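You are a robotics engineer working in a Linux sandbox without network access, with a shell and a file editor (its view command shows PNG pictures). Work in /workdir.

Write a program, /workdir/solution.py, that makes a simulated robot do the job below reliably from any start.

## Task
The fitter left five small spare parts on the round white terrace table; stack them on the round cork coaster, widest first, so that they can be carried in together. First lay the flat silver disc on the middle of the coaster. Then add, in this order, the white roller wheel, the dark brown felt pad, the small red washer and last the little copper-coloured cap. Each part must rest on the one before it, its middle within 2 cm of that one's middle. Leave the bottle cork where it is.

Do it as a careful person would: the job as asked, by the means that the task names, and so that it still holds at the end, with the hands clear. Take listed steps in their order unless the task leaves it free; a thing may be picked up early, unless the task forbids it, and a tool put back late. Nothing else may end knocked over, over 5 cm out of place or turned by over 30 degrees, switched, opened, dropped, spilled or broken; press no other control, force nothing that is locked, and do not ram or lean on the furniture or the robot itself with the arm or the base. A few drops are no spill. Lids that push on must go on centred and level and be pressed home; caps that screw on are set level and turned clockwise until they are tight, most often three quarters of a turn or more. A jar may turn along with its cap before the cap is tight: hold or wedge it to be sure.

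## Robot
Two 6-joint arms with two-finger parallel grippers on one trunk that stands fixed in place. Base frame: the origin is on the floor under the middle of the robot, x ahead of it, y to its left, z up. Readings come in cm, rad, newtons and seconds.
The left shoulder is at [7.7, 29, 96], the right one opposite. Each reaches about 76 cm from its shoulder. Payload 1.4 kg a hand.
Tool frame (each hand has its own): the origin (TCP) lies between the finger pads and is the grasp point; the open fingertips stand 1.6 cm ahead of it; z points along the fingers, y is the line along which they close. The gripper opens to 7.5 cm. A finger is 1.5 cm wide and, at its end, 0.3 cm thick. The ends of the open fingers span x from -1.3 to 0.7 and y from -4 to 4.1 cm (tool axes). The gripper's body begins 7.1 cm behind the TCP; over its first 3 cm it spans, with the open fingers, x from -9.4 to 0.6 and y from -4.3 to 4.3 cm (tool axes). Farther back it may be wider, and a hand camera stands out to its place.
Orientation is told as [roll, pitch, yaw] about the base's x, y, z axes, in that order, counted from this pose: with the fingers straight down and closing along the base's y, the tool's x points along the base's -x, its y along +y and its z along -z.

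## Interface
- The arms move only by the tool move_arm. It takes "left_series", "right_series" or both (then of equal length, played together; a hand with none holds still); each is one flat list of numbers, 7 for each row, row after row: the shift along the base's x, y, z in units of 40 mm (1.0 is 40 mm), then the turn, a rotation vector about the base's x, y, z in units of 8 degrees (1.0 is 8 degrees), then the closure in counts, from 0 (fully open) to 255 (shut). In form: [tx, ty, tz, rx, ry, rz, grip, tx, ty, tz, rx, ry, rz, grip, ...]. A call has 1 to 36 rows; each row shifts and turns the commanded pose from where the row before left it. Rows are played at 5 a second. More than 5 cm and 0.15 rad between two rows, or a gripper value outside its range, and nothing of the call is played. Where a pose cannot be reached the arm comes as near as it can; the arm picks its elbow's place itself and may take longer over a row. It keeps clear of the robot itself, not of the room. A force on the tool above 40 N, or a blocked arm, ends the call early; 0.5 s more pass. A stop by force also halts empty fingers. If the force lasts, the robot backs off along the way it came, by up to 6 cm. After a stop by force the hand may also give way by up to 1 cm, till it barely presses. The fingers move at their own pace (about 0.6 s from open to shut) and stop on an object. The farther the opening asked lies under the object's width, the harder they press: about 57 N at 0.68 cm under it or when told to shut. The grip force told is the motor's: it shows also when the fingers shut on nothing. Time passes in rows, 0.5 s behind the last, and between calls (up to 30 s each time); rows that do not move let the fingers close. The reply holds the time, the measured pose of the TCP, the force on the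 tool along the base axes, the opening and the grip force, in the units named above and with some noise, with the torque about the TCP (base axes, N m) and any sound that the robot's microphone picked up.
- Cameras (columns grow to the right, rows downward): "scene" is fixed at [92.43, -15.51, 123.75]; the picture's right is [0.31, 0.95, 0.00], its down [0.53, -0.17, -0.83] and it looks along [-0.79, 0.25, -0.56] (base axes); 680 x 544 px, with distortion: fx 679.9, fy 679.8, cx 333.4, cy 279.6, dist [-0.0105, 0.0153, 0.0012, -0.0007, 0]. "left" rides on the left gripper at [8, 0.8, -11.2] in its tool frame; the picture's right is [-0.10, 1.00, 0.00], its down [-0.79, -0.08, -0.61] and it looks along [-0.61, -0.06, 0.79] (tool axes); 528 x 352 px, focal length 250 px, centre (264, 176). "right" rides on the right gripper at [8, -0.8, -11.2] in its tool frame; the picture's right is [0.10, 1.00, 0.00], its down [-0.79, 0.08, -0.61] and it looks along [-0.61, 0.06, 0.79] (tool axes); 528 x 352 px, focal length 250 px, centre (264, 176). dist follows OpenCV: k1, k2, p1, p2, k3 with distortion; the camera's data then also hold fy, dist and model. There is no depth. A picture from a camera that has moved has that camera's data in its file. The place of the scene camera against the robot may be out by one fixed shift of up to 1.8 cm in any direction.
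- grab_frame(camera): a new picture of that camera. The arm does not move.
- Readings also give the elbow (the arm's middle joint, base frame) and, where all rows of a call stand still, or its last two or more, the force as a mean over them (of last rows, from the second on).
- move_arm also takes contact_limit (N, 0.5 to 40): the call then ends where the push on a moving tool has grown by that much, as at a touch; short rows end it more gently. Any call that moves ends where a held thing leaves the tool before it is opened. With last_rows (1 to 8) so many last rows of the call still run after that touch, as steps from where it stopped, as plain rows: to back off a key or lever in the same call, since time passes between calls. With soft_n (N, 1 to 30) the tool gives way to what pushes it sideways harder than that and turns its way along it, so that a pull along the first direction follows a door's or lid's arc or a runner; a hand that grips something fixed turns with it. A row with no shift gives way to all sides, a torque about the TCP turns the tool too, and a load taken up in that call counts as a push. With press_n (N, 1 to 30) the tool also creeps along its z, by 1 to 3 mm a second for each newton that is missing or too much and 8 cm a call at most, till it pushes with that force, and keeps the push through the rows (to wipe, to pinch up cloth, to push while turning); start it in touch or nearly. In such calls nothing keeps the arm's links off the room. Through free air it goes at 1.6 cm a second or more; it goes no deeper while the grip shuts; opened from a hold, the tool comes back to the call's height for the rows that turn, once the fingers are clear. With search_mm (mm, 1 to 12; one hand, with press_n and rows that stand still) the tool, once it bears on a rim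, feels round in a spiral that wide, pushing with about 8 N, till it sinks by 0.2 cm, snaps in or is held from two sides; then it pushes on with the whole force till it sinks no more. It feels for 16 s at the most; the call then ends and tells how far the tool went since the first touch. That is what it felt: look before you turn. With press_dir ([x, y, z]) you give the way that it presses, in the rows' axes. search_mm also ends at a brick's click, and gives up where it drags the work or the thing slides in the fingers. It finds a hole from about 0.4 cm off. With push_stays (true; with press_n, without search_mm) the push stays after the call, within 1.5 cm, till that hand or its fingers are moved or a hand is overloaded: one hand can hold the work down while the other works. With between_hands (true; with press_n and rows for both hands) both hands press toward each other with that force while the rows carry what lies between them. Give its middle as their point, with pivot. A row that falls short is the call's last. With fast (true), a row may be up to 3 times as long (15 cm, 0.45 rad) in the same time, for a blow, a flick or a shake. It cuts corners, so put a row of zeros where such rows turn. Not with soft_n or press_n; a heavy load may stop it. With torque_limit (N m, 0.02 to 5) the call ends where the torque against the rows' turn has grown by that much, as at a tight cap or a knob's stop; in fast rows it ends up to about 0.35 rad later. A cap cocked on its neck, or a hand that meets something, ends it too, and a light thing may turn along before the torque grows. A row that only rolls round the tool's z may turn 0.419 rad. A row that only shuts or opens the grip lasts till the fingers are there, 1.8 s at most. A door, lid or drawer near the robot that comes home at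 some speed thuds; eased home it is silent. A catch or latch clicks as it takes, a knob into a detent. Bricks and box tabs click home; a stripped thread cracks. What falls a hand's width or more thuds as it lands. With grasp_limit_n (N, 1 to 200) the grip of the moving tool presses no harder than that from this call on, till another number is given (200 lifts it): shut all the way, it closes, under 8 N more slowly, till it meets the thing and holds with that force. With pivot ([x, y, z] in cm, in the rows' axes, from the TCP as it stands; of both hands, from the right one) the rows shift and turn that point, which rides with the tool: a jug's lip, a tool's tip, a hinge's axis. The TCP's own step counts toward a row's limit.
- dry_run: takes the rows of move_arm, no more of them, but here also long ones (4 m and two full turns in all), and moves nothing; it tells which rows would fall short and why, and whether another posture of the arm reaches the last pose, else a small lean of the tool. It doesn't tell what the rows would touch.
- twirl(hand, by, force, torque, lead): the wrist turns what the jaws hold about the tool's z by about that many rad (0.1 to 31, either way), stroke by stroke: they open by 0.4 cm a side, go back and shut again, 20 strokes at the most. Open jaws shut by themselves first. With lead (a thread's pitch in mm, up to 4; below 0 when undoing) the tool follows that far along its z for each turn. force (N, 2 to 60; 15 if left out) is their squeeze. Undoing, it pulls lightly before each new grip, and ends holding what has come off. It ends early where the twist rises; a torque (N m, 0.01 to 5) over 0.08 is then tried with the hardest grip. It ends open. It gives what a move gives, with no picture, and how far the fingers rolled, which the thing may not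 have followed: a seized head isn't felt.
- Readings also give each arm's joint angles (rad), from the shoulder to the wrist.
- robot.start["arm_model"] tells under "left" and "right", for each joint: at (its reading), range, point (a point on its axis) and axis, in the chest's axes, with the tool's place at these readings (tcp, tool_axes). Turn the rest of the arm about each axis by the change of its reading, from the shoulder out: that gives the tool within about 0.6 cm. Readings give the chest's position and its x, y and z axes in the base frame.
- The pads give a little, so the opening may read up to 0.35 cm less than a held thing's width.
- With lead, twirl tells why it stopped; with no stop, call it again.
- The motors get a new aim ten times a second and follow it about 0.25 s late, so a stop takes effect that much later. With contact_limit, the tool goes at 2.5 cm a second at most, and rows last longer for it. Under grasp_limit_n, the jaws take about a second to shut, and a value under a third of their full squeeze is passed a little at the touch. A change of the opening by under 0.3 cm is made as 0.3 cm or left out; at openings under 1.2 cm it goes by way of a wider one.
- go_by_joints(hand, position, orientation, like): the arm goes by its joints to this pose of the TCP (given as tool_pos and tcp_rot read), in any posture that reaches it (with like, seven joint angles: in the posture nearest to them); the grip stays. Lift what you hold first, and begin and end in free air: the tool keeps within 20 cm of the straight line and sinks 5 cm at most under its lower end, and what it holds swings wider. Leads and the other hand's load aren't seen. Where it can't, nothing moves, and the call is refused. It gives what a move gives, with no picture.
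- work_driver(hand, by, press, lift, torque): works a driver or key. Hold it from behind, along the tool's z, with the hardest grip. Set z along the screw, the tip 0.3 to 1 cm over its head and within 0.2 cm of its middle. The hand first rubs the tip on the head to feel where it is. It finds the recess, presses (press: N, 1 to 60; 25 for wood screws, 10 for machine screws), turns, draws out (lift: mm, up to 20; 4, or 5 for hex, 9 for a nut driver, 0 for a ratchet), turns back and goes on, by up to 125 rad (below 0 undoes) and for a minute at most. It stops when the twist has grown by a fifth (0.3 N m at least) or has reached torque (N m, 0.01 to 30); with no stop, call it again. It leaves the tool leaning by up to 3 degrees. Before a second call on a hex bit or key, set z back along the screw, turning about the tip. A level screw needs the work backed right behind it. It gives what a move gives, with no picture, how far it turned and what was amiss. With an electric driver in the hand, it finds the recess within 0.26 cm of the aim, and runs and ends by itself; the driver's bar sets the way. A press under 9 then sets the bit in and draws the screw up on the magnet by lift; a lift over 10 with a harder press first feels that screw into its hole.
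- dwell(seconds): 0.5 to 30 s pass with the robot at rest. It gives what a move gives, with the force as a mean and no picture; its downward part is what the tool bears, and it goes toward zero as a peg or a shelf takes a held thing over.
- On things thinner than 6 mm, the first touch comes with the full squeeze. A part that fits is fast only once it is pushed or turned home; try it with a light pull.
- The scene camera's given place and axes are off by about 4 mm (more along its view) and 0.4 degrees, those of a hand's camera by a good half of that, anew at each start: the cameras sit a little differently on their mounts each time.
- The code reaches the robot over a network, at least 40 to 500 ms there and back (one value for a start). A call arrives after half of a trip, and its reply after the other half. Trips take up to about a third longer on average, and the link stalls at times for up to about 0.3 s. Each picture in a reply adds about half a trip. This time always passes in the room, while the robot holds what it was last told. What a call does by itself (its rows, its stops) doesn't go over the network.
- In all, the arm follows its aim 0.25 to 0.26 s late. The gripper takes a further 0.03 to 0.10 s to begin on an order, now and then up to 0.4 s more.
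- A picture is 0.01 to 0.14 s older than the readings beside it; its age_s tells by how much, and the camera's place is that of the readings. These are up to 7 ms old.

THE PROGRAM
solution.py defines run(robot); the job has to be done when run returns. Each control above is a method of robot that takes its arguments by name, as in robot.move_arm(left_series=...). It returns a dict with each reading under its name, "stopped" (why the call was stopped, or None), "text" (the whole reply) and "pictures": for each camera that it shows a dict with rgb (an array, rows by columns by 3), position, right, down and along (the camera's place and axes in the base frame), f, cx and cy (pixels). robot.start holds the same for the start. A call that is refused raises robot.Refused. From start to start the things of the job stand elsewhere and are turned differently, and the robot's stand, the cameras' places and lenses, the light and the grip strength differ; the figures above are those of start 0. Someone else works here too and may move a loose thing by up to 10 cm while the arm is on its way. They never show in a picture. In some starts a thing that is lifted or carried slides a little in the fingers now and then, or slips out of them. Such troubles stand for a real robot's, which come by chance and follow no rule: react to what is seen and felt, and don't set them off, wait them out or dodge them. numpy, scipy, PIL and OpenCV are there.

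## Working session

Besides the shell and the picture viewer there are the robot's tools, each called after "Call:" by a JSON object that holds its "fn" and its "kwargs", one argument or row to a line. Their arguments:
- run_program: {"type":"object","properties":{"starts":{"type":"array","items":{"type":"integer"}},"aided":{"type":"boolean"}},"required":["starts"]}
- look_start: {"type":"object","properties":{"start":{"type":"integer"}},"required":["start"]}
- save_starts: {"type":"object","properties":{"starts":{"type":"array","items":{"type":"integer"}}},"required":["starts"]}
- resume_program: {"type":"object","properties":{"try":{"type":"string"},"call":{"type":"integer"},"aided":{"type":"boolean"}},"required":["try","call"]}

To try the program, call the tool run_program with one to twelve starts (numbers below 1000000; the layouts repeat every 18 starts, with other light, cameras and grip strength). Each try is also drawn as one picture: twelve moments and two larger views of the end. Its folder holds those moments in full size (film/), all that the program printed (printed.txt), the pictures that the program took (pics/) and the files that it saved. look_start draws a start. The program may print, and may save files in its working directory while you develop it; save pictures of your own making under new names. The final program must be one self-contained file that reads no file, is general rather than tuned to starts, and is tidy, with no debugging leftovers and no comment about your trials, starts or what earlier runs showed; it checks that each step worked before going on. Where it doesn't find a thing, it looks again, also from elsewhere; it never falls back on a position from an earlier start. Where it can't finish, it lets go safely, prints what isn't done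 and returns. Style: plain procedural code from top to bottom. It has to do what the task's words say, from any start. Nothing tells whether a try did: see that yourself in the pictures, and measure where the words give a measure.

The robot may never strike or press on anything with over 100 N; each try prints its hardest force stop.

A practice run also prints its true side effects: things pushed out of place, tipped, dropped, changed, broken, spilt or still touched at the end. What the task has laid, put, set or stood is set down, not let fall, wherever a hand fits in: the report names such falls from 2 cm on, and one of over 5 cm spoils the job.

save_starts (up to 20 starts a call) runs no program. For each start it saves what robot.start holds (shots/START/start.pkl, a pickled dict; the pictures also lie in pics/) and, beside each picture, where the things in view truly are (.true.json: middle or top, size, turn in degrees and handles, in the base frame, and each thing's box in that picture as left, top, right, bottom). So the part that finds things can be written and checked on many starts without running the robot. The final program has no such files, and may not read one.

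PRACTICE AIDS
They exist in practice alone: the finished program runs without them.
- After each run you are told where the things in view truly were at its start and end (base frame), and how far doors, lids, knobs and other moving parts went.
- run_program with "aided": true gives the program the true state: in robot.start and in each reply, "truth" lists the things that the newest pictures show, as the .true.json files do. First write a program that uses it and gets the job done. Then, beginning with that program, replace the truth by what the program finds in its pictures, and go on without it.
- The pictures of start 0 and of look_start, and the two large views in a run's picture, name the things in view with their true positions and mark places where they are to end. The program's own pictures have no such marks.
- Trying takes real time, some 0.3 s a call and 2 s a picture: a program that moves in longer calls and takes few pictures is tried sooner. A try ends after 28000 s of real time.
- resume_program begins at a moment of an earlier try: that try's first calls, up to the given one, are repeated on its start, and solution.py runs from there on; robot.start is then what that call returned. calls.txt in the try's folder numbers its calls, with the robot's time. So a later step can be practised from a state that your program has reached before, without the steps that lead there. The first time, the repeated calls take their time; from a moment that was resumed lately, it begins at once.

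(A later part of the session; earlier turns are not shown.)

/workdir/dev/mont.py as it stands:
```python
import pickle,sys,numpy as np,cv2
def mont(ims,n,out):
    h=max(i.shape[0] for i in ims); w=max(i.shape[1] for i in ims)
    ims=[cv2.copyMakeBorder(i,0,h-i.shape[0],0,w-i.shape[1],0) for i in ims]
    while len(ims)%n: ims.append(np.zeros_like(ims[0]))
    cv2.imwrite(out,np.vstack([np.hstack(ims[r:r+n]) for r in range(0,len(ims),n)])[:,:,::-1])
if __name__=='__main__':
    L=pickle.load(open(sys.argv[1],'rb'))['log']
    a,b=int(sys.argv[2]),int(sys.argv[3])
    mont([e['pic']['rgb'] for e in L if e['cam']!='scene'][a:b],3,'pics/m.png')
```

```bash
cd /workdir; cat runs/008_start2/trace.txt | cut -c1-230; ls runs/008_start2; cat dev/c1.py; cat dev/lib.py; cat dev/show.py
```

```text
#1 2s l cmd [-10.65  -8.93   9.14] got [-10.49  -8.71   9.1 ] tip [24.6  39.94] h 26.36 roll 0.1 tilt 0.2 | read z 101.96 w 7.49 F [4. 2. 1.] g 0
#2 5s r cmd [ -9.29 -20.69   5.48] got [ -9.35 -20.53   5.28] tip [ 24.36 -39.52] h 26.21 roll -0.1 tilt -0.5 | read z 101.80 w 7.49 F [-0.  2. -2.] g 0
#3   look scene z 73.91 coaster 0.98 pad 0.98 cork 0.91 cap 0.87 disc 0.86 washer 0.78 (8.5s)
== disc: left tilt 21 swing 0 at [45.84  7.98 73.91] level 0.00 tip_shift None (0.5s)
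#4 18s l cmd [ 12.61 -40.66 -12.05] got [ 12.49 -40.82 -11.68] tip [37.3  -0.27] h 14.72 roll -0.3 tilt 6.0 | read z 90.28 w 7.49 F [-4.  5. -0.] g 0
#5   look left z 73.50 coaster 0.98 cork 0.90 cap 0.85 disc 0.92 washer 0.89 | h 15.14 roll -1.0 miss [ -1.72  13.07 -15.08] (1.2s)
#6 22s l cmd [ 2.43 12.99 -0.78] got [ 2.28 12.67 -1.43] tip [39.69 11.79] h 13.69 roll -0.2 tilt 4.5 | read z 88.83 w 7.49 F [ 4. -4.  0.] g 0
#7   look left z 73.41 coaster 0.98 pad 0.98 cork 0.89 cap 0.79 disc 0.81 washer 0.80 | h 13.73 roll -0.3 miss [  6.22   0.52 -13.64] (0.8s)
== disc: left tilt 21 swing 0 at [45.61  9.1  73.41] level 0.00 tip_shift [ 0.02 -0.03  0.06] (0.5s)
#8 25s l cmd [ 5.13 -2.4  -7.73] got [ 5.29 -2.38 -6.64] tip [45.54  9.24] h 7.11 roll -0.1 tilt 21.8 | read z 82.20 w 7.49 F [-1. -1.  2.] g 0 miss [-0.17 -0.08 -7.11]
#9   look left z 73.37 coaster 0.98 cork 0.89 disc 0.82 | h 7.29 roll 0.1 miss [ 0.07 -0.1  -7.3 ] (1.1s)
#10 28s l cmd [ 0.06 -0.13 -5.08] got [-0.22  0.04 -5.42] tip [45.31  9.35] h 1.85 roll 0.2 tilt 20.0 | read z 76.76 w 6.40 F [-3.  3.  2.] g 0 miss [ 0.34 -0.04 -1.85]
#11   look left z 73.45 coaster 0.98 pad 0.70 cork 0.88 disc 0.87 | h 1.84 roll 0.3 miss [ 0.31 -0.19 -1.83] (1.3s)
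#12 31s l cmd [ 0.18 -0.28 -0.97] got [ 0.37 -0.36 -0.87] tip [45.8  9.1] h 0.97 roll 0.1 tilt 20.8 | read z 75.91 w 6.40 F [-2.  1.  2.] g 0 miss [-0.21 -0.03 -0.97]
#13 32s l cmd [-0.19  0.08 -0.53] got [-0.01  0.08 -0.45] tip [45.79  9.17] h 0.52 roll 0.1 tilt 20.8 | read z 75.46 w 6.40 F [-2.  1.  2.] g 0 miss [-0.17 -0.09 -0.52]
#14   look left z 73.47 coaster 0.98 pad 0.72 cork 0.94 disc 0.85 | h 0.52 roll 0.2 miss [-0.21 -0.13 -0.52] (1.4s)
#15 35s l cmd [-0.23 -0.02 -0.31] got [-0.13 -0.05 -0.18] tip [45.71  9.14] h 0.34 roll -0.2 tilt 20.6 | read z 75.27 w 6.40 F [0. 1. 2.] g 0 miss [-0.11 -0.01 -0.34]
#16 36s l cmd [-0.11  0.03 -0.14] got [-0.14  0.02 -0.18] tip [45.56  9.16] h 0.16 roll -0.2 tilt 20.4 | read z 75.09 w 6.40 F [ 0. -0.  2.] g 0 miss [ 0.03  0.03 -0.15]
#17   look left z 73.53 coaster 0.96 pad 0.83 cork 0.86 disc 0.90 | h 0.14 roll -0.2 miss [ 0.    0.   -0.13] (1.5s)
#18 39s l cmd [-0.   -0.   -0.24] got [-0.02 -0.08 -0.08] tip [45.58  9.1 ] h 0.06 roll -0.1 tilt 20.5 | read z 75.01 w 6.40 F [ 0. -1.  4.] g 0 miss [-0.03  0.08 -0.06]
#19 40s l cmd [ 0.01  0.08 -0.2 ] got [ 0.02  0.04 -0.01] tip [45.6   9.14] h 0.05 roll -0.1 tilt 20.5 | read z 75.00 w 6.40 F [2. 0. 3.] g 0 miss [-0.02  0.04 -0.05]
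#20   look left z 73.54 coaster 0.96 pad 0.81 cork 0.85 disc 0.88 | h 0.06 roll -0.1 miss [-0.02  0.02 -0.05] (1.8s)
#21 45s l cmd [0. 0. 0.] got [ 0.16 -0.12  0.  ] tip [45.77  9.04] h 0.06 roll -0.3 tilt 21.0 | read z 74.99 w 4.67 F [ 1. -0.  3.] g 14 miss [-0.21  0.05 -0.06]
#22 47s l cmd [ 0.5  -0.26  2.75] got [-0.35  0.25  0.95] tip [45.41  9.3 ] h 1.01 roll -0.2 tilt 20.5 | read z 75.94 w 4.67 F [ 0.  0. -2.] g 14
#23   look left z 73.53 coaster 0.98 pad 0.81 cork 0.64 | h 0.96 roll -0.1 miss [  5.94 -14.07  -0.56] held 0.94 [-0.28  0.1   0.  ] near 0.92 (1.5s)
#24 51s l cmd [ -1.05 -15.08   0.82] got [ -0.54 -15.24   1.92] tip [44.8  -6.01] h 2.92 roll 0.1 tilt 21.6 | read z 77.83 w 4.67 F [-6.  5.  0.] g 14 miss [-0.52 -0.24 -2.41]
#25   look left z 73.36 coaster 0.93 cork 0.67 washer 0.60 | h 2.80 roll 0.2 miss [-0.56 -0.24 -2.29] held 0.95 [-0.06  0.08  0.  ] near 0.94 (1.6s)
#26 54s l cmd [-0.53  0.15 -1.16] got [-0.41  0.04 -0.88] tip [44.44 -5.95] h 1.92 roll 0.1 tilt 20.9 | read z 76.96 w 4.67 F [-2.  3.  0.] g 14 miss [-0.18 -0.01 -1.36]
#27 56s l cmd [-0.13  0.11 -0.73] got [-0.2   0.12 -0.81] tip [44.23 -5.81] h 1.10 roll 0.2 tilt 20.2 | read z 76.15 w 4.67 F [-2.  3.  2.] g 14 miss [ 0.07  0.03 -0.54]
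#28   look left z 73.37 coaster 0.95 washer 0.62 | h 1.08 roll 0.3 miss [ 0.08 -0.02 -0.52] held 0.95 [-0.04  0.04  0.  ] near 0.95 (1.6s)
#29 58s l cmd [ 0.06 -0.07 -0.3 ] got [ 0.11 -0.21 -0.15] tip [44.4  -5.97] h 0.93 roll 0.1 tilt 20.8 | read z 75.99 w 4.67 F [ 0. -2.  1.] g 13 miss [-0.14  0.06 -0.34]
#30 60s l cmd [-0.05  0.14 -0.22] got [-0.16  0.2  -0.33] tip [44.23 -5.77] h 0.59 roll -0.2 tilt 20.4 | read z 75.66 w 4.67 F [-4.  4.  2.] g 14 miss [ 0.13  0.03 -0.  ]
#31   look left z 73.32 coaster 0.96 washer 0.62 | h 0.61 roll -0.0 miss [ 0.14  0.11 -0.02] held 0.93 [ 0.04 -0.02  0.  ] near 0.93 (1.7s)
#32 63s l cmd [0. 0. 0.] got [-0.02  0.   -0.02] tip [44.17 -5.82] h 0.59 roll 0.0 tilt 20.3 | read z 75.66 w 5.66 F [-2.  1.  1.] g 0 miss [ 0.15  0.08 -0.02]
#33 65s l cmd [ 0.4  -0.37  4.34] got [-0.07 -0.02  2.66] tip [44.09 -5.85] h 3.25 roll 0.0 tilt 20.2 | read z 78.32 w 5.66 F [ 0.  0. -3.] g 0
#34   look left z 73.31 coaster 0.96 cork 0.66 cap 0.56 washer 0.85 disc 0.95 | h 3.17 roll 0.1 miss [ 0.15 -0.04 -2.59] (1.5s)
** stacked disc [-0.1  -0.08  0.02]
#35 71s l cmd [-19.07  45.27  23.83] got [-18.54  44.04  24.44] tip [25.01 38.48] h 27.70 roll -0.6 tilt 1.5 | read z 102.76 w 5.66 F [-3. -2. -4.] g 0
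#36   look scene z 73.34 coaster 0.98 pad 0.98 cork 0.90 cap 0.87 washer 0.77 disc 0.95 roller 0.55 (0.6s)
== roller: right tilt 3 swing 0 at [ 40.9  -20.83  73.34] level 0.00 tip_shift None (0.1s)
#37 76s r cmd [ 14.4   30.77 -12.46] got [ 14.18  30.48 -12.12] tip [38.72 -9.59] h 14.68 roll 0.4 tilt 6.0 | read z 89.68 w 7.49 F [-4. -3. -0.] g 0
#38   look right z 73.32 coaster 0.96 pad 0.98 cork 0.88 disc 0.97 | h 14.58 roll -0.7 miss [ -5.12 -10.04 -14.32] (0.4s)
#39 78s r cmd [ -4.55 -12.77  -0.21] got [ -4.14 -12.47  -0.54] tip [ 34.99 -22.22] h 14.03 roll -0.5 tilt 5.2 | read z 89.17 w 7.49 F [4. 2. 1.] g 0
#40   look right z 73.33 coaster 0.95 pad 0.98 cap 0.80 washer 0.94 roller 0.86 | h 13.97 roll -0.3 miss [  5.62  -0.14 -13.69] (0.1s)
== roller: right tilt 3 swing 0 at [ 40.88 -20.79  73.34] level 0.00 tip_shift [-0.1  -0.17  0.27] (0.1s)
#41 80s r cmd [ 5.55  1.32 -7.69] got [ 5.23  1.15 -7.29] tip [ 40.12 -21.09] h 6.70 roll -0.3 tilt 3.5 | read z 81.89 w 7.49 F [-4. -1. -0.] g 0 miss [ 0.33  0.12 -6.4 ]
#42   look right z 73.39 coaster 0.97 cap 0.85 washer 0.89 disc 0.95 roller 0.94 | h 6.66 roll -0.2 miss [ 0.22  0.04 -6.36] (0.1s)
#43 83s r cmd [ 0.22  0.07 -4.16] got [ 0.51  0.14 -3.95] tip [ 40.68 -20.81] h 2.71 roll 0.1 tilt 3.7 | read z 77.93 w 5.18 F [-0. -0.  2.] g 0 miss [-0.33 -0.   -2.41]
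#44   look right z 73.46 coaster 0.94 washer 0.93 disc 0.92 roller 0.87 | h 2.63 roll 0.2 miss [-0.41  0.   -2.33] (0.1s)
#45 84s r cmd [-0.38 -0.08 -1.21] got [-0.52 -0.15 -1.34] tip [ 40.18 -20.92] h 1.30 roll 0.1 tilt 2.6 | read z 76.60 w 5.18 F [-2. -1.  2.] g 0 miss [ 0.17  0.02 -0.98]
#46 86s r cmd [ 0.14  0.07 -0.54] got [ 0.18  0.11 -0.49] tip [ 40.37 -20.81] h 0.81 roll 0.1 tilt 2.9 | read z 76.11 w 5.18 F [-2.  0.  2.] g 0 miss [-0.05 -0.04 -0.49]
#47   look right z 73.53 coaster 0.95 washer 0.94 disc 0.83 roller 0.87 | h 0.75 roll 0.2 miss [-0.1  -0.02 -0.44] (0.1s)
#48 87s r cmd [-0.09 -0.04 -0.27] got [ 0.13 -0.04 -0.21] tip [ 40.54 -20.82] h 0.55 roll 0.2 tilt 3.2 | read z 75.92 w 5.18 F [-1.  0.  1.] g 0 miss [-0.23  0.05 -0.23]
#49 88s r cmd [-0.23 -0.   -0.16] got [-0.2   0.02 -0.19] tip [ 40.34 -20.8 ] h 0.36 roll 0.1 tilt 3.1 | read z 75.73 w 5.18 F [1. 1. 2.] g 0 miss [-0.03 -0.02 -0.04]
#50   look right z 73.57 coaster 0.89 washer 0.92 disc 0.84 roller 0.86 | h 0.32 roll 0.2 miss [-0.07 -0.02 -0.  ] (0.1s)
#51   look right z 73.60 coaster 0.89 washer 0.92 disc 0.84 roller 0.85 | h 0.30 roll 0.3 miss [-0.09 -0.02  0.02] (0.1s)
#52 92s r cmd [0. 0. 0.] got [-0.   -0.05 -0.03] tip [ 40.35 -20.79] h 0.27 roll 0.2 tilt 3.0 | read z 75.71 w 3.30 F [-1. -1.  1.] g 12 miss [0.02 0.02 0.03]
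#53 93s r cmd [0.53 0.14 2.51] got [-0.18 -0.02  1.53] tip [ 40.16 -20.82] h 1.80 roll -0.0 tilt 3.1 | read z 77.24 w 3.30 F [ 2. -0. -2.] g 11
#54   look right z 73.59 coaster 0.93 washer 0.95 disc 0.88 | h 1.80 roll -0.0 miss [ 7.29 13.42 -0.64] held 0.84 [-0.02  0.06  0.  ] near 0.84 (0.1s)
#55 97s r cmd [ 3.63 14.75  0.54] got [ 4.02 14.91  1.57] tip [44.31 -5.98] h 3.50 roll -0.2 tilt 4.2 | read z 78.83 w 3.30 F [-5. -4.  1.] g 12 miss [-0.45  0.08 -2.34]
#56   look right z 73.58 coaster 0.95 pad 0.97 cap 0.90 disc 0.95 | h 3.53 roll -0.3 miss [-0.47  0.17 -2.37] held 0.80 [ 0.06 -0.06  0.  ] near 0.80 (0.1s)
#57 98s r cmd [-0.49 -0.06 -1.23] got [-0.33 -0.07 -1.16] tip [44.   -6.12] h 2.37 roll -0.1 tilt 3.3 | read z 77.71 w 3.30 F [-3. -2.  1.] g 11 miss [-0.14  0.1  -1.21]
#58 100s r cmd [-0.16  0.01 -0.65] got [ 0.05  0.05 -0.53] tip [44.06 -6.06] h 1.84 roll -0.1 tilt 3.6 | read z 77.18 w 3.30 F [ 0. -0.  2.] g 11 miss [-0.22  0.08 -0.68]
#59   look right z 73.59 coaster 0.95 pad 0.96 cap 0.90 disc 0.94 | h 1.90 roll -0.2 miss [-0.23  0.08 -0.74] held 0.87 [0.   0.02 0.  ] near 0.87 (0.1s)
#60 101s r cmd [-0.21 -0.07 -0.42] got [-0.33 -0.21 -0.67] tip [43.71 -6.28] h 1.23 roll -0.1 tilt 2.3 | read z 76.52 w 3.30 F [-3. -1.  3.] g 12 miss [ 0.2   0.06 -0.07]
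#61 102s r cmd [0. 0. 0.] got [ 0.03  0.09 -0.07] tip [43.75 -6.19] h 1.16 roll -0.1 tilt 2.6 | read z 76.45 w 4.51 F [1. 0. 2.] g 0 miss [ 0.11 -0.   -0.  ]
#62 104s r cmd [0.45 0.28 4.15] got [-0.18 -0.11  2.77] tip [43.54 -6.31] h 3.93 roll -0.1 tilt 2.3 | read z 79.22 w 4.51 F [ 1. -0. -1.] g 0
#63   look right z 73.59 coaster 0.95 pad 0.97 cap 0.89 disc 0.95 roller 0.95 | h 3.84 roll -0.0 miss [ 0.21  0.02 -2.6 ] (0.1s)
** stacked disc [-0.14  0.03  0.12] roller [-0.16 -0.07  0.08]
== pad: right tilt 9 swing 0 at [35.54  7.02 73.59] level -0.01 tip_shift [-0.1  -0.17  0.27] (0.1s)
#64 107s r cmd [-8.55 12.93  2.19] got [-8.31 13.11  3.24] tip [35.56  6.96] h 7.05 roll 0.4 tilt 9.8 | read z 82.48 w 7.49 F [-2. -4. -0.] g 0 miss [-0.32  0.01 -7.06]
#65   look right z 73.64 coaster 0.60 pad 0.92 cork 0.93 roller 0.51 | h 7.16 roll 0.4 miss [-0.21 -0.06 -7.17] (0.1s)
#66 110s r cmd [-0.15 -0.18 -4.97] got [ 0.29  0.27 -4.34] tip [35.76  7.2 ] h 2.83 roll 0.0 tilt 9.9 | read z 78.13 w 4.70 F [-3. -6.  2.] g 0 miss [-0.66  0.06 -2.84]
#67   look right z 73.63 pad 0.90 cork 0.93 | h 2.81 roll -0.1 miss [-0.68  0.04 -2.82] (0.1s)
#68 111s r cmd [-0.44 -0.49 -1.45] got [-0.39 -0.46 -1.58] tip [35.36  6.76] h 1.23 roll -0.0 tilt 8.9 | read z 76.52 w 4.42 F [1. 0. 1.] g 0 miss [-0.06  0.01 -1.24]
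#69 112s r cmd [-0.05 -0.04 -0.67] got [-0.1  -0.04 -0.56] tip [35.26  6.73] h 0.67 roll -0.0 tilt 9.1 | read z 75.96 w 4.42 F [-1. -1.  2.] g 0 miss [ 0.03 -0.04 -0.68]
#70   look right z 73.62 pad 0.87 cork 0.94 | h 0.64 roll -0.0 miss [ 0.06 -0.   -0.65] (0.1s)
#71 114s r cmd [ 0.04  0.04 -0.37] got [-0.07 -0.05 -0.4 ] tip [35.2   6.63] h 0.23 roll -0.0 tilt 8.8 | read z 75.57 w 4.42 F [-1. -2.  2.] g 0 miss [ 0.14 -0.03 -0.24]
#72 115s r cmd [ 0.11  0.09 -0.34] got [ 0.05  0.05 -0.16] tip [35.24  6.68] h 0.08 roll 0.1 tilt 8.7 | read z 75.41 w 4.38 F [-7. -9.  3.] g 0 miss [ 0.08 -0.03 -0.08]
#73 116s r cmd [ 0.06  0.04 -0.2 ] got [0.02 0.03 0.  ] tip [35.26  6.71] h 0.08 roll -0.0 tilt 8.7 | read z 75.41 w 4.42 F [-3. -5.  4.] g 0 miss [ 0.04 -0.02 -0.08]
#74   look right z 73.61 pad 0.85 cork 0.94 | h 0.08 roll -0.0 miss [ 0.06 -0.03 -0.09] (0.1s)
#75 120s r cmd [0. 0. 0.] got [ 0.01  0.17 -0.03] tip [35.25  6.88] h 0.05 roll 0.3 tilt 9.1 | read z 75.39 w 2.69 F [-0.  0.  3.] g 16 miss [-0.15 -0.14 -0.06]
#76 121s r cmd [0.35 0.43 2.82] got [ 0.05 -0.04  1.12] tip [35.3   6.83] h 1.17 roll 0.0 tilt 9.2 | read z 76.51 w 2.69 F [ 2.  2. -2.] g 15
#77   look right z 73.61 cork 0.94 | h 1.08 roll 0.2 miss [ -4.87 -14.85   1.03] held 0.89 [-0.08 -0.04  0.  ] near 0.89 (0.1s)
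#78 125s r cmd [  8.61 -12.99   2.37] got [  8.46 -12.71   2.48] tip [43.63 -5.91] h 3.56 roll -0.2 tilt 8.8 | read z 78.94 w 2.69 F [ 2.  2. -1.] g 15 miss [-0.02 -0.31 -1.4 ]
#79   look right z 73.63 coaster 0.96 cap 0.89 disc 0.94 roller 0.86 | h 3.62 roll -0.1 miss [ 0.01 -0.52 -1.48] held 0.87 [0.04 0.08 0.  ] near 0.87 (0.1s)
#80 126s r cmd [ 0.26 -0.52 -0.81] got [ 0.58 -0.41 -0.17] tip [44.08 -6.17] h 3.45 roll -0.2 tilt 9.6 | read z 78.79 w 2.69 F [ 2.  1. -0.] g 16 miss [-0.34  0.09 -1.35]
#81 128s r cmd [-0.31 -0.11 -0.72] got [-0.21 -0.11 -0.53] tip [43.87 -6.28] h 2.91 roll 0.0 tilt 9.6 | read z 78.26 w 2.69 F [1. 1. 0.] g 15 miss [-0.11  0.06 -0.82]
#82   look right z 73.63 coaster 0.95 cap 0.91 disc 0.95 roller 0.76 | h 2.95 roll -0.0 miss [-0.1   0.1  -0.87] held 0.90 [-0.12 -0.22  0.  ] near 0.90 (0.1s)
#83 129s r cmd [-0.07  0.22 -0.43] got [-0.2  -0.01 -0.35] tip [43.65 -6.34] h 2.61 roll 0.0 tilt 8.7 | read z 77.92 w 2.69 F [-5. -3.  0.] g 15 miss [ 0.24  0.12 -0.4 ]
#84 130s r cmd [ 0.13  0.23 -0.13] got [ 0.25  0.21 -0.14] tip [43.91 -6.12] h 2.48 roll 0.1 tilt 9.1 | read z 77.78 w 2.69 F [-9. -6.  1.] g 15 miss [-0.1   0.07 -0.27]
#85   look right z 73.64 coaster 0.95 cap 0.87 disc 0.96 roller 0.80 | h 2.57 roll 0.1 miss [-0.1   0.16 -0.37] held 0.90 [0.   0.13 0.  ] near 0.90 (0.1s)
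#86 132s r cmd [-0.14 -0.02 -0.25] got [ 0.03  0.06 -0.03] tip [44.01 -6.13] h 2.55 roll 0.0 tilt 9.2 | read z 77.81 w 2.69 F [ 0. -0.  1.] g 16 miss [-0.2   0.03 -0.38]
#87 133s r cmd [0. 0. 0.] got [-0.01 -0.01 -0.09] tip [43.99 -6.14] h 2.46 roll 0.0 tilt 9.1 | read z 77.72 w 3.71 F [-2. -1.  1.] g 0 miss [-0.18  0.03 -0.29]
#88 135s r cmd [0.42 0.26 4.16] got [-0.12 -0.02  2.66] tip [43.85 -6.17] h 5.11 roll 0.0 tilt 9.0 | read z 80.38 w 3.71 F [ 0. -0. -2.] g 0
#89   look right z 73.64 coaster 0.95 cork 0.77 cap 0.88 disc 0.95 roller 0.82 pad 0.95 | h 5.04 roll -0.0 miss [ 0.09 -0.05 -2.87] (0.1s)
** stacked disc [-0.14  0.05  0.12] roller [-0.12 -0.04  0.01] pad [ 0.17 -0.05 -0.  ]
== washer: right tilt 3 swing 0 at [ 32.54 -12.85  73.65] level 0.01 tip_shift [-0.1  -0.17  0.27] (0.1s)
#90 138s r cmd [-11.47  -6.75   1.07] got [-11.16  -6.61   1.9 ] tip [ 32.53 -12.91] h 6.84 roll -0.1 tilt 3.7 | read z 82.28 w 7.49 F [ 5.  1. -1.] g 0 miss [-0.36  0.06 -6.83]
#91   look right z 73.63 coaster 0.97 washer 0.93 disc 0.90 roller 0.81 pad 0.87 | h 6.94 roll -0.1 miss [-0.44  0.19 -6.94] (0.1s)
#92 140s r cmd [-0.48 -0.09 -4.74] got [-0.25  0.04 -4.2 ] tip [ 32.45 -12.91] h 2.75 roll -0.1 tilt 4.1 | read z 78.08 w 4.51 F [-2. -1.  2.] g 0 miss [-0.29  0.02 -2.75]
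#93   look right z 73.61 coaster 0.74 washer 0.93 disc 0.91 roller 0.87 pad 0.82 | h 2.81 roll 0.0 miss [-0.31  0.02 -2.81] (0.1s)
#94 142s r cmd [-0.26 -0.14 -1.46] got [-0.24 -0.13 -1.52] tip [ 32.21 -13.05] h 1.30 roll -0.1 tilt 3.1 | read z 76.56 w 3.58 F [ 0. -1.  2.] g 0 miss [-0.02 -0.   -1.29]
#95 143s r cmd [-0.02 -0.02 -0.69] got [ 0.02  0.01 -0.67] tip [ 32.24 -13.04] h 0.63 roll -0.1 tilt 3.0 | read z 75.89 w 3.58 F [1. 0. 2.] g 0 miss [-0.05  0.   -0.62]
#96   look right z 73.62 washer 0.81 | h 0.61 roll -0.0 miss [-0.06 -0.02 -0.6 ] (0.1s)
#97 144s r cmd [-0.04 -0.05 -0.35] got [ 0.01  0.03 -0.3 ] tip [ 32.26 -12.98] h 0.31 roll -0.1 tilt 3.1 | read z 75.61 w 3.58 F [-0.  0.  2.] g 0 miss [-0.09 -0.03 -0.3 ]
#98 146s r cmd [-0.06 -0.08 -0.1 ] got [-0.2  -0.18 -0.19] tip [ 32.05 -13.16] h 0.12 roll -0.1 tilt 2.8 | read z 75.42 w 3.58 F [-0. -1.  1.] g 0 miss [ 0.18  0.01 -0.11]
#99   look right z 73.62 washer 0.78 | h 0.12 roll -0.0 miss [ 0.17 -0.04 -0.11] (0.1s)
#100 147s r cmd [ 0.16  0.05 -0.21] got [-0.04 -0.06 -0.16] tip [ 31.99 -13.18] h -0.03 roll -0.1 tilt 2.6 | read z 75.29 w 3.58 F [-3. -2.  3.] g 0 miss [ 0.24 -0.02  0.05]
#101 148s r cmd [ 0.2   0.11 -0.2 ] got [ 0.02  0.   -0.01] tip [ 32.   -13.17] h -0.04 roll 0.0 tilt 2.5 | read z 75.28 w 3.58 F [-1. -1.  4.] g 0 miss [ 0.23 -0.01  0.06]
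#102   look right z 73.62 washer 0.78 | h -0.03 roll 0.0 miss [ 0.21 -0.03  0.05] (0.1s)
#103 152s r cmd [0. 0. 0.] got [ 0.03  0.1  -0.02] tip [ 32.03 -13.03] h -0.05 roll 0.3 tilt 2.6 | read z 75.28 w 1.89 F [-3. -1.  5.] g 14 miss [-0.08 -0.11  0.07]
#104 153s r cmd [0.47 0.3  2.39] got [0.12 0.07 1.36] tip [ 32.16 -12.96] h 1.30 roll 0.3 tilt 3.4 | read z 76.64 w 1.89 F [-1. -0. -1.] g 14
#105   look right z 73.62  | h 1.32 roll 0.3 miss [13.29 -0.6   1.09] held 0.87 [-0.14  0.06  0.  ] near 0.87 (0.1s)
#106 156s r cmd [11.65  6.66  2.35] got [11.93  7.12  3.17] tip [44.11 -5.88] h 4.56 roll 0.1 tilt 4.5 | read z 79.82 w 1.89 F [-6. -4.  0.] g 14 miss [-0.52 -0.26 -2.13]
#107   look right z 73.61 coaster 0.95 cap 0.90 disc 0.95 roller 0.84 pad 0.94 | h 4.49 roll 0.2 miss [-0.53 -0.53 -2.05] held 0.90 [ 0.02 -0.1   0.  ] near 0.90 (0.1s)
#108 158s r cmd [-0.17 -0.6  -1.07] got [-0.16 -0.49 -1.01] tip [43.78 -6.18] h 3.49 roll -0.0 tilt 2.9 | read z 78.80 w 1.89 F [-4. -2.  0.] g 14 miss [-0.07 -0.08 -1.02]
#109 159s r cmd [-0.02 -0.11 -0.56] got [ 0.22  0.02 -0.32] tip [44.02 -6.16] h 3.17 roll -0.1 tilt 3.3 | read z 78.48 w 1.89 F [0. 0. 1.] g 14 miss [-0.28  0.02 -0.71]
#110   look right z 73.61 coaster 0.95 cap 0.90 disc 0.96 roller 0.79 pad 0.97 | h 3.16 roll -0.0 miss [-0.31  0.02 -0.7 ] held 0.80 [-0.05 -0.02  0.  ] near 0.80 (0.1s)
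#111 161s r cmd [-0.23 -0.13 -0.39] got [-0.27 -0.24 -0.53] tip [43.76 -6.39] h 2.64 roll -0.0 tilt 2.8 | read z 77.94 w 1.89 F [5. 4. 0.] g 14 miss [ 0.1   0.07 -0.14]
#112 162s r cmd [0. 0. 0.] got [-0.03 -0.02 -0.04] tip [43.72 -6.41] h 2.60 roll 0.1 tilt 2.7 | read z 77.90 w 2.98 F [-3. -1.  0.] g 0 miss [ 0.14  0.07 -0.1 ]
#113 164s r cmd [0.42 0.26 4.15] got [-0.07 -0.19  2.64] tip [43.63 -6.62] h 5.24 roll -0.0 tilt 2.4 | read z 80.54 w 2.98 F [-0. -1. -2.] g 0
#114   look right z 73.60 coaster 0.96 cap 0.90 disc 0.95 roller 0.78 pad 0.95 washer 0.92 | h 5.17 roll -0.1 miss [ 0.26  0.16 -2.63] (0.1s)
** stacked disc [-0.12  0.05  0.12] roller [-0.11 -0.04 -0.02] pad [ 0.16 -0.04 -0.02] washer [-0.03 -0.1   0.04]
== cap: right tilt 21 swing 0 at [ 54.92 -10.06  73.59] level -0.01 tip_shift [-0.1  -0.17  0.27] (0.5s)
#115 167s r cmd [10.51 -3.84  1.16] got [10.69 -3.62  1.79] tip [54.87 -9.94] h 6.91 roll -0.2 tilt 20.9 | read z 82.34 w 7.46 F [2. 1. 0.] g 0 miss [-0.27 -0.11 -6.63]
#116   look right z 73.70 cork 0.72 cap 0.92 | h 6.94 roll -0.2 miss [-0.14 -0.11 -6.66] (0.1s)
#117 170s r cmd [-0.08 -0.19 -4.46] got [ 0.26 -0.1  -3.35] tip [ 55.06 -10.06] h 3.60 roll -0.2 tilt 21.9 | read z 79.00 w 4.77 F [-5. -1.  1.] g 0 miss [-0.4   0.07 -3.32]
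#118   look right z 73.69 coaster 0.53 cork 0.87 cap 0.92 | h 3.73 roll -0.0 miss [-0.38  0.08 -3.45] (0.1s)
#119 171s r cmd [-0.35 -0.06 -1.77] got [-0.56 -0.18 -1.86] tip [ 54.47 -10.28] h 1.87 roll 0.0 tilt 20.3 | read z 77.14 w 3.58 F [-2. -1.  2.] g 0 miss [ 0.25  0.03 -1.58]
#120 172s r cmd [ 0.21  0.11 -0.84] got [-0.02 -0.03 -1.09] tip [ 54.44 -10.31] h 0.78 roll 0.0 tilt 19.8 | read z 76.05 w 3.58 F [-11.  -4.   2.] g 0 miss [ 0.29  0.05 -0.49]
#121   look right z 73.69 coaster 0.64 cork 0.73 cap 0.91 pad 0.00 washer 0.66 | h 0.85 roll -0.1 miss [ 0.36  0.12 -0.56] (0.1s)
#122 174s r cmd [ 0.26  0.23 -0.18] got [0.63 0.37 0.07] tip [ 55.07 -10.01] h 0.92 roll -0.1 tilt 21.2 | read z 76.14 w 3.58 F [-2. -1.  1.] g 0 miss [-0.41  0.01 -0.64]
#123 175s r cmd [-0.36 -0.14 -0.22] got [-0.29 -0.17 -0.34] tip [ 54.77 -10.19] h 0.58 roll -0.1 tilt 20.7 | read z 75.80 w 3.58 F [-6. -1.  2.] g 0 miss [-0.06  0.06 -0.29]
#124   look right z 73.70 coaster 0.59 cork 0.80 cap 0.91 | h 0.58 roll -0.0 miss [-0.11  0.11 -0.3 ] (0.1s)
#125 177s r cmd [-0.14  0.06 -0.2 ] got [-0.04  0.04 -0.05] tip [ 54.8  -10.19] h 0.53 roll -0.1 tilt 20.7 | read z 75.79 w 3.58 F [-1. -1.  1.] g 0 miss [-0.09  0.06 -0.25]
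#126   look right z 73.70 coaster 0.59 cork 0.79 cap 0.92 | h 0.57 roll -0.0 miss [-0.11  0.11 -0.28] (0.1s)
#127 180s r cmd [0. 0. 0.] got [-0.18 -0.09 -0.35] tip [ 54.64 -10.32] h 0.22 roll -0.1 tilt 20.0 | read z 75.47 w 1.79 F [-5. -1.  1.] g 13 miss [0.23 0.13 0.35]
#128 181s r cmd [0.51 0.21 2.95] got [-0.07  0.05  1.3 ] tip [ 54.56 -10.27] h 1.51 roll 0.1 tilt 20.0 | read z 76.77 w 1.79 F [ 0. -0. -2.] g 13
#129 SLID? cap 0.87 [0.72 0.19 0.  ] near 0.22
#129   look right z 73.70 coaster 0.63 cork 0.90 washer 0.76 | h 1.46 roll 0.0 miss [-8.06  7.76  1.93] held 0.87 [0.72 0.19 0.  ] near 0.22 (0.1s)
#130 184s r cmd [-10.79   4.03   2.89] got [-10.35   4.12   3.5 ] tip [44.22 -6.16] h 4.92 roll -0.1 tilt 20.9 | read z 80.26 w 1.79 F [ 5.  2. -2.] g 13 miss [-0.42  0.16 -1.91]
#131   look right z 73.69 coaster 0.94 cork 0.87 disc 0.96 roller 0.82 washer 0.88 | h 5.02 roll 0.1 miss [-0.47  0.19 -2.01] held 0.84 [-0.16  0.19  0.  ] near 0.84 (0.1s)
#132 186s r cmd [-0.35 -0.26 -1.04] got [-0.33 -0.19 -0.7 ] tip [43.95 -6.36] h 4.32 roll 0.1 tilt 21.0 | read z 79.58 w 1.79 F [ 5.  3. -1.] g 13 miss [-0.07 -0.05 -1.29]
#133 188s r cmd [-0.03 -0.07 -0.69] got [ 0.05  0.04 -0.16] tip [44.   -6.32] h 4.16 roll 0.1 tilt 21.0 | read z 79.42 w 1.79 F [-2. -1.  2.] g 13 miss [-0.14 -0.06 -1.13]
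#134   look right z 73.68 coaster 0.97 cork 0.88 disc 0.95 roller 0.77 washer 0.80 | h 4.22 roll 0.1 miss [-0.15 -0.03 -1.2 ] held 0.75 [ 0.08 -0.08  0.  ] near 0.74 (0.1s)
#135 189s r cmd [-0.18  0.   -0.64] got [-0.12 -0.05 -0.65] tip [43.9  -6.39] h 3.57 roll -0.0 tilt 20.6 | read z 78.79 w 1.79 F [-2. -4.  1.] g 14 miss [-0.02  0.08 -0.55]
#136 190s r cmd [-0.06  0.05 -0.32] got [-0.1  -0.03 -0.27] tip [43.79 -6.43] h 3.30 roll -0.0 tilt 20.2 | read z 78.52 w 1.79 F [-1. -2.  2.] g 13 miss [ 0.09  0.05 -0.27]
#137   look right z 73.67 coaster 0.96 cork 0.88 disc 0.94 roller 0.88 | h 3.31 roll 0.0 miss [ 0.1   0.07 -0.28] held 0.87 [-0.13  0.06  0.  ] near 0.87 (0.1s)
#138 192s r cmd [ 0.13  0.01 -0.17] got [ 0.02 -0.02 -0.24] tip [43.81 -6.47] h 3.07 roll 0.0 tilt 20.2 | read z 78.30 w 1.79 F [-2. -2.  2.] g 12 miss [ 0.13 -0.03 -0.01]
#139 193s r cmd [0. 0. 0.] got [0.01 0.   0.01] tip [43.82 -6.47] h 3.08 roll 0.0 tilt 20.2 | read z 78.31 w 2.78 F [-2. -2.  2.] g 0 miss [ 0.12 -0.03 -0.02]
#140 195s r cmd [0.41 0.25 4.14] got [0.02 0.1  2.95] tip [43.83 -6.38] h 6.03 roll -0.0 tilt 20.6 | read z 81.26 w 2.78 F [ 0.  0. -3.] g 0
#141   look right z 73.67 coaster 0.94 cork 0.89 disc 0.91 roller 0.83 washer 0.84 cap 0.81 | h 6.04 roll 0.0 miss [-0.09 -0.18 -2.99] (0.1s)
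** stacked disc [-0.12  0.05  0.12] roller [-0.13 -0.07 -0.01] pad [ 0.2  -0.02 -0.05] washer [-0.52 -0.06  0.03] cap [ 0.42 -0.16 -0.  ]
#142 199s r cmd [-18.38 -33.5   20.78] got [-18.15 -33.04  21.52] tip [ 24.69 -39.24] h 27.45 roll 0.3 tilt 1.3 | read z 102.81 w 2.78 F [-2.  2. -3.] g 0
#143   look scene z 73.68 coaster 0.98 cork 0.90 disc 0.94 roller 0.68 pad 0.00 cap 0.56 (0.2s)
All five parts are stacked on the coaster.
calls.txt
film.png
log.pkl
printed.txt
solution.py
trace.txt
# lag (command - reading, joint space) before each still call, and what the arm did in it
from lib import *
np.set_printoptions(precision=0,suppress=True,linewidth=200,formatter={'float':lambda x:'%4.0f'%x})
for run_ in sorted(glob.glob('runs/'+sys.argv[1]+'/log.pkl')):
    D=pickle.load(open(run_,'rb')); s=D['start']; w=make_world(s); note(w,s)
    C={h:[w['arms'][h]['pos'].copy(),w['arms'][h]['rot'].copy()] for h in HANDS}; n=0
    for k,a,r in D['log']:
        if k=='view': continue
        n+=1
        if k!='move_arm': continue
        h='left' if 'left_series' in a else 'right'; rows=np.reshape(a[h+'_series'],(-1,7)); arm=w['arms'][h]
        p0=arm['pos'].copy(); q0=inverse(arm,arm['pos'],arm['rot'])[0]
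        for x in rows: C[h][0]=C[h][0]+x[:3]*4; C[h][1]=turn(np.radians(x[3:6]*8))@C[h][1]
        note(w,r); q1=inverse(arm,arm['pos'],arm['rot'])[0]; qc=inverse(arm,*C[h])[0]
        if np.abs(rows[:,:6]).max()==0:
            d=length(arm['pos']-p0)
            print(run_[5:16],n,h[0],'close' if rows[0,6]>250 else 'open ','lag',(qc-q0)*1e3,'moved',(q1-q0)*1e3,'%.2f'%d,'***' if d>.15 else '')
import glob,pickle,json,sys
sys.path.insert(0,'/workdir/dev')
for f in sorted(glob.glob('/workdir/src/p*.py')): exec(compile(open(f).read(),f,'exec'))
from mont import mont
np.set_printoptions(precision=2,suppress=True,linewidth=200)
NAMES={'shower screen':'disc','cork coaster':'coaster','door roller':'roller','felt pad':'pad','tap washer':'washer','pipe cap':'cap','far terrace table':'table','cork':'cork'}
TR=pickle.load(open('/workdir/dev/truth.pkl','rb'))
def truth(i):
    t=TR[i%18]; W={NAMES[n]:np.array([c[0],c[1],73.7]) for n,c in t.items()}
    A=np.array([TR[14][n][:2] for n in t if n!='far terrace table']);B=np.array([t[n][:2] for n in t if n!='far terrace table'])
    a=A-A.mean(0);b=B-B.mean(0);th=np.arctan2((a[:,0]*b[:,1]-a[:,1]*b[:,0]).sum(),(a*b).sum());R=turn([0,0,th])[:2,:2]
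    for n,c in TR[14].items():
        if NAMES[n] not in W: W[NAMES[n]]=np.r_[R@(c[:2]-A.mean(0))+B.mean(0),73.7]
    W.pop('table'); return W
def draw(view,places,k=2,mask=True):
    im=cv2.resize(view['rgb'],None,fx=k,fy=k,interpolation=cv2.INTER_CUBIC)
    if mask:
        cs,_=cv2.findContours(cv2.resize((view['edge'][...,2]>.5).astype(np.uint8),None,fx=k,fy=k,interpolation=0),cv2.RETR_LIST,cv2.CHAIN_APPROX_NONE); cv2.drawContours(im,cs,-1,(255,0,255),1)
    for n,b in places.items():
        if (b-view['eye'])@view['axes'][:,2]<3: continue
        P,N=outline(view,n,b)
        for u in project(view,P+b):
            if abs(u).max()<2000: cv2.circle(im,(int((u[0]+.5)*k),int((u[1]+.5)*k)),1 if k>1 else 0,(0,200,0),-1)
    return im
# python3 dev/show.py RUN call,call,... [crop]
from lib import *
run_=sys.argv[1]; calls=[int(c) for c in sys.argv[2].split(',')]; crop=len(sys.argv)>3 and sys.argv[3]!='full'
L=pickle.load(open(glob.glob(f'runs/{run_}/log.pkl')[0],'rb'))['log']; ims=[]
for i,(k,a,r) in enumerate(L):
    if k=='view' and a['n'] in calls:
        j=max(j for j in range(i) if L[j][0]=='grab_frame'); pic=L[j][2]['pictures'][a['camera']]
        v=dict(a,rgb=pic['rgb']); K=3 if crop else 1
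        im=cv2.resize(pic['rgb'],None,fx=K,fy=K,interpolation=cv2.INTER_CUBIC)
        if not (crop and sys.argv[3]=='raw'):
          for n,b in a['places'].items():
            if (b-v['eye'])@v['axes'][:,2]<3: continue
            for u in project(v,outline(v,n,b)[0]+b):
                if abs(u).max()<2000: cv2.circle(im,(int((u[0]+.5)*K),int((u[1]+.5)*K)),1 if crop else 0,(0,220,0) if n in a['seen'] else (255,0,255),-1)
        if crop:
            c=(267,130) if a['camera']!='scene' else project(v,a['places']['coaster']).astype(int)
            im=im[max(0,c[1]-60)*K:(c[1]+60)*K,max(0,c[0]-65)*K:(c[0]+65)*K].copy()
        cv2.putText(im,str(a['n']),(4,16),0,.55,(255,0,0),2); ims.append(im)
mont(ims,4 if crop else 3,'pics/m.png')
```

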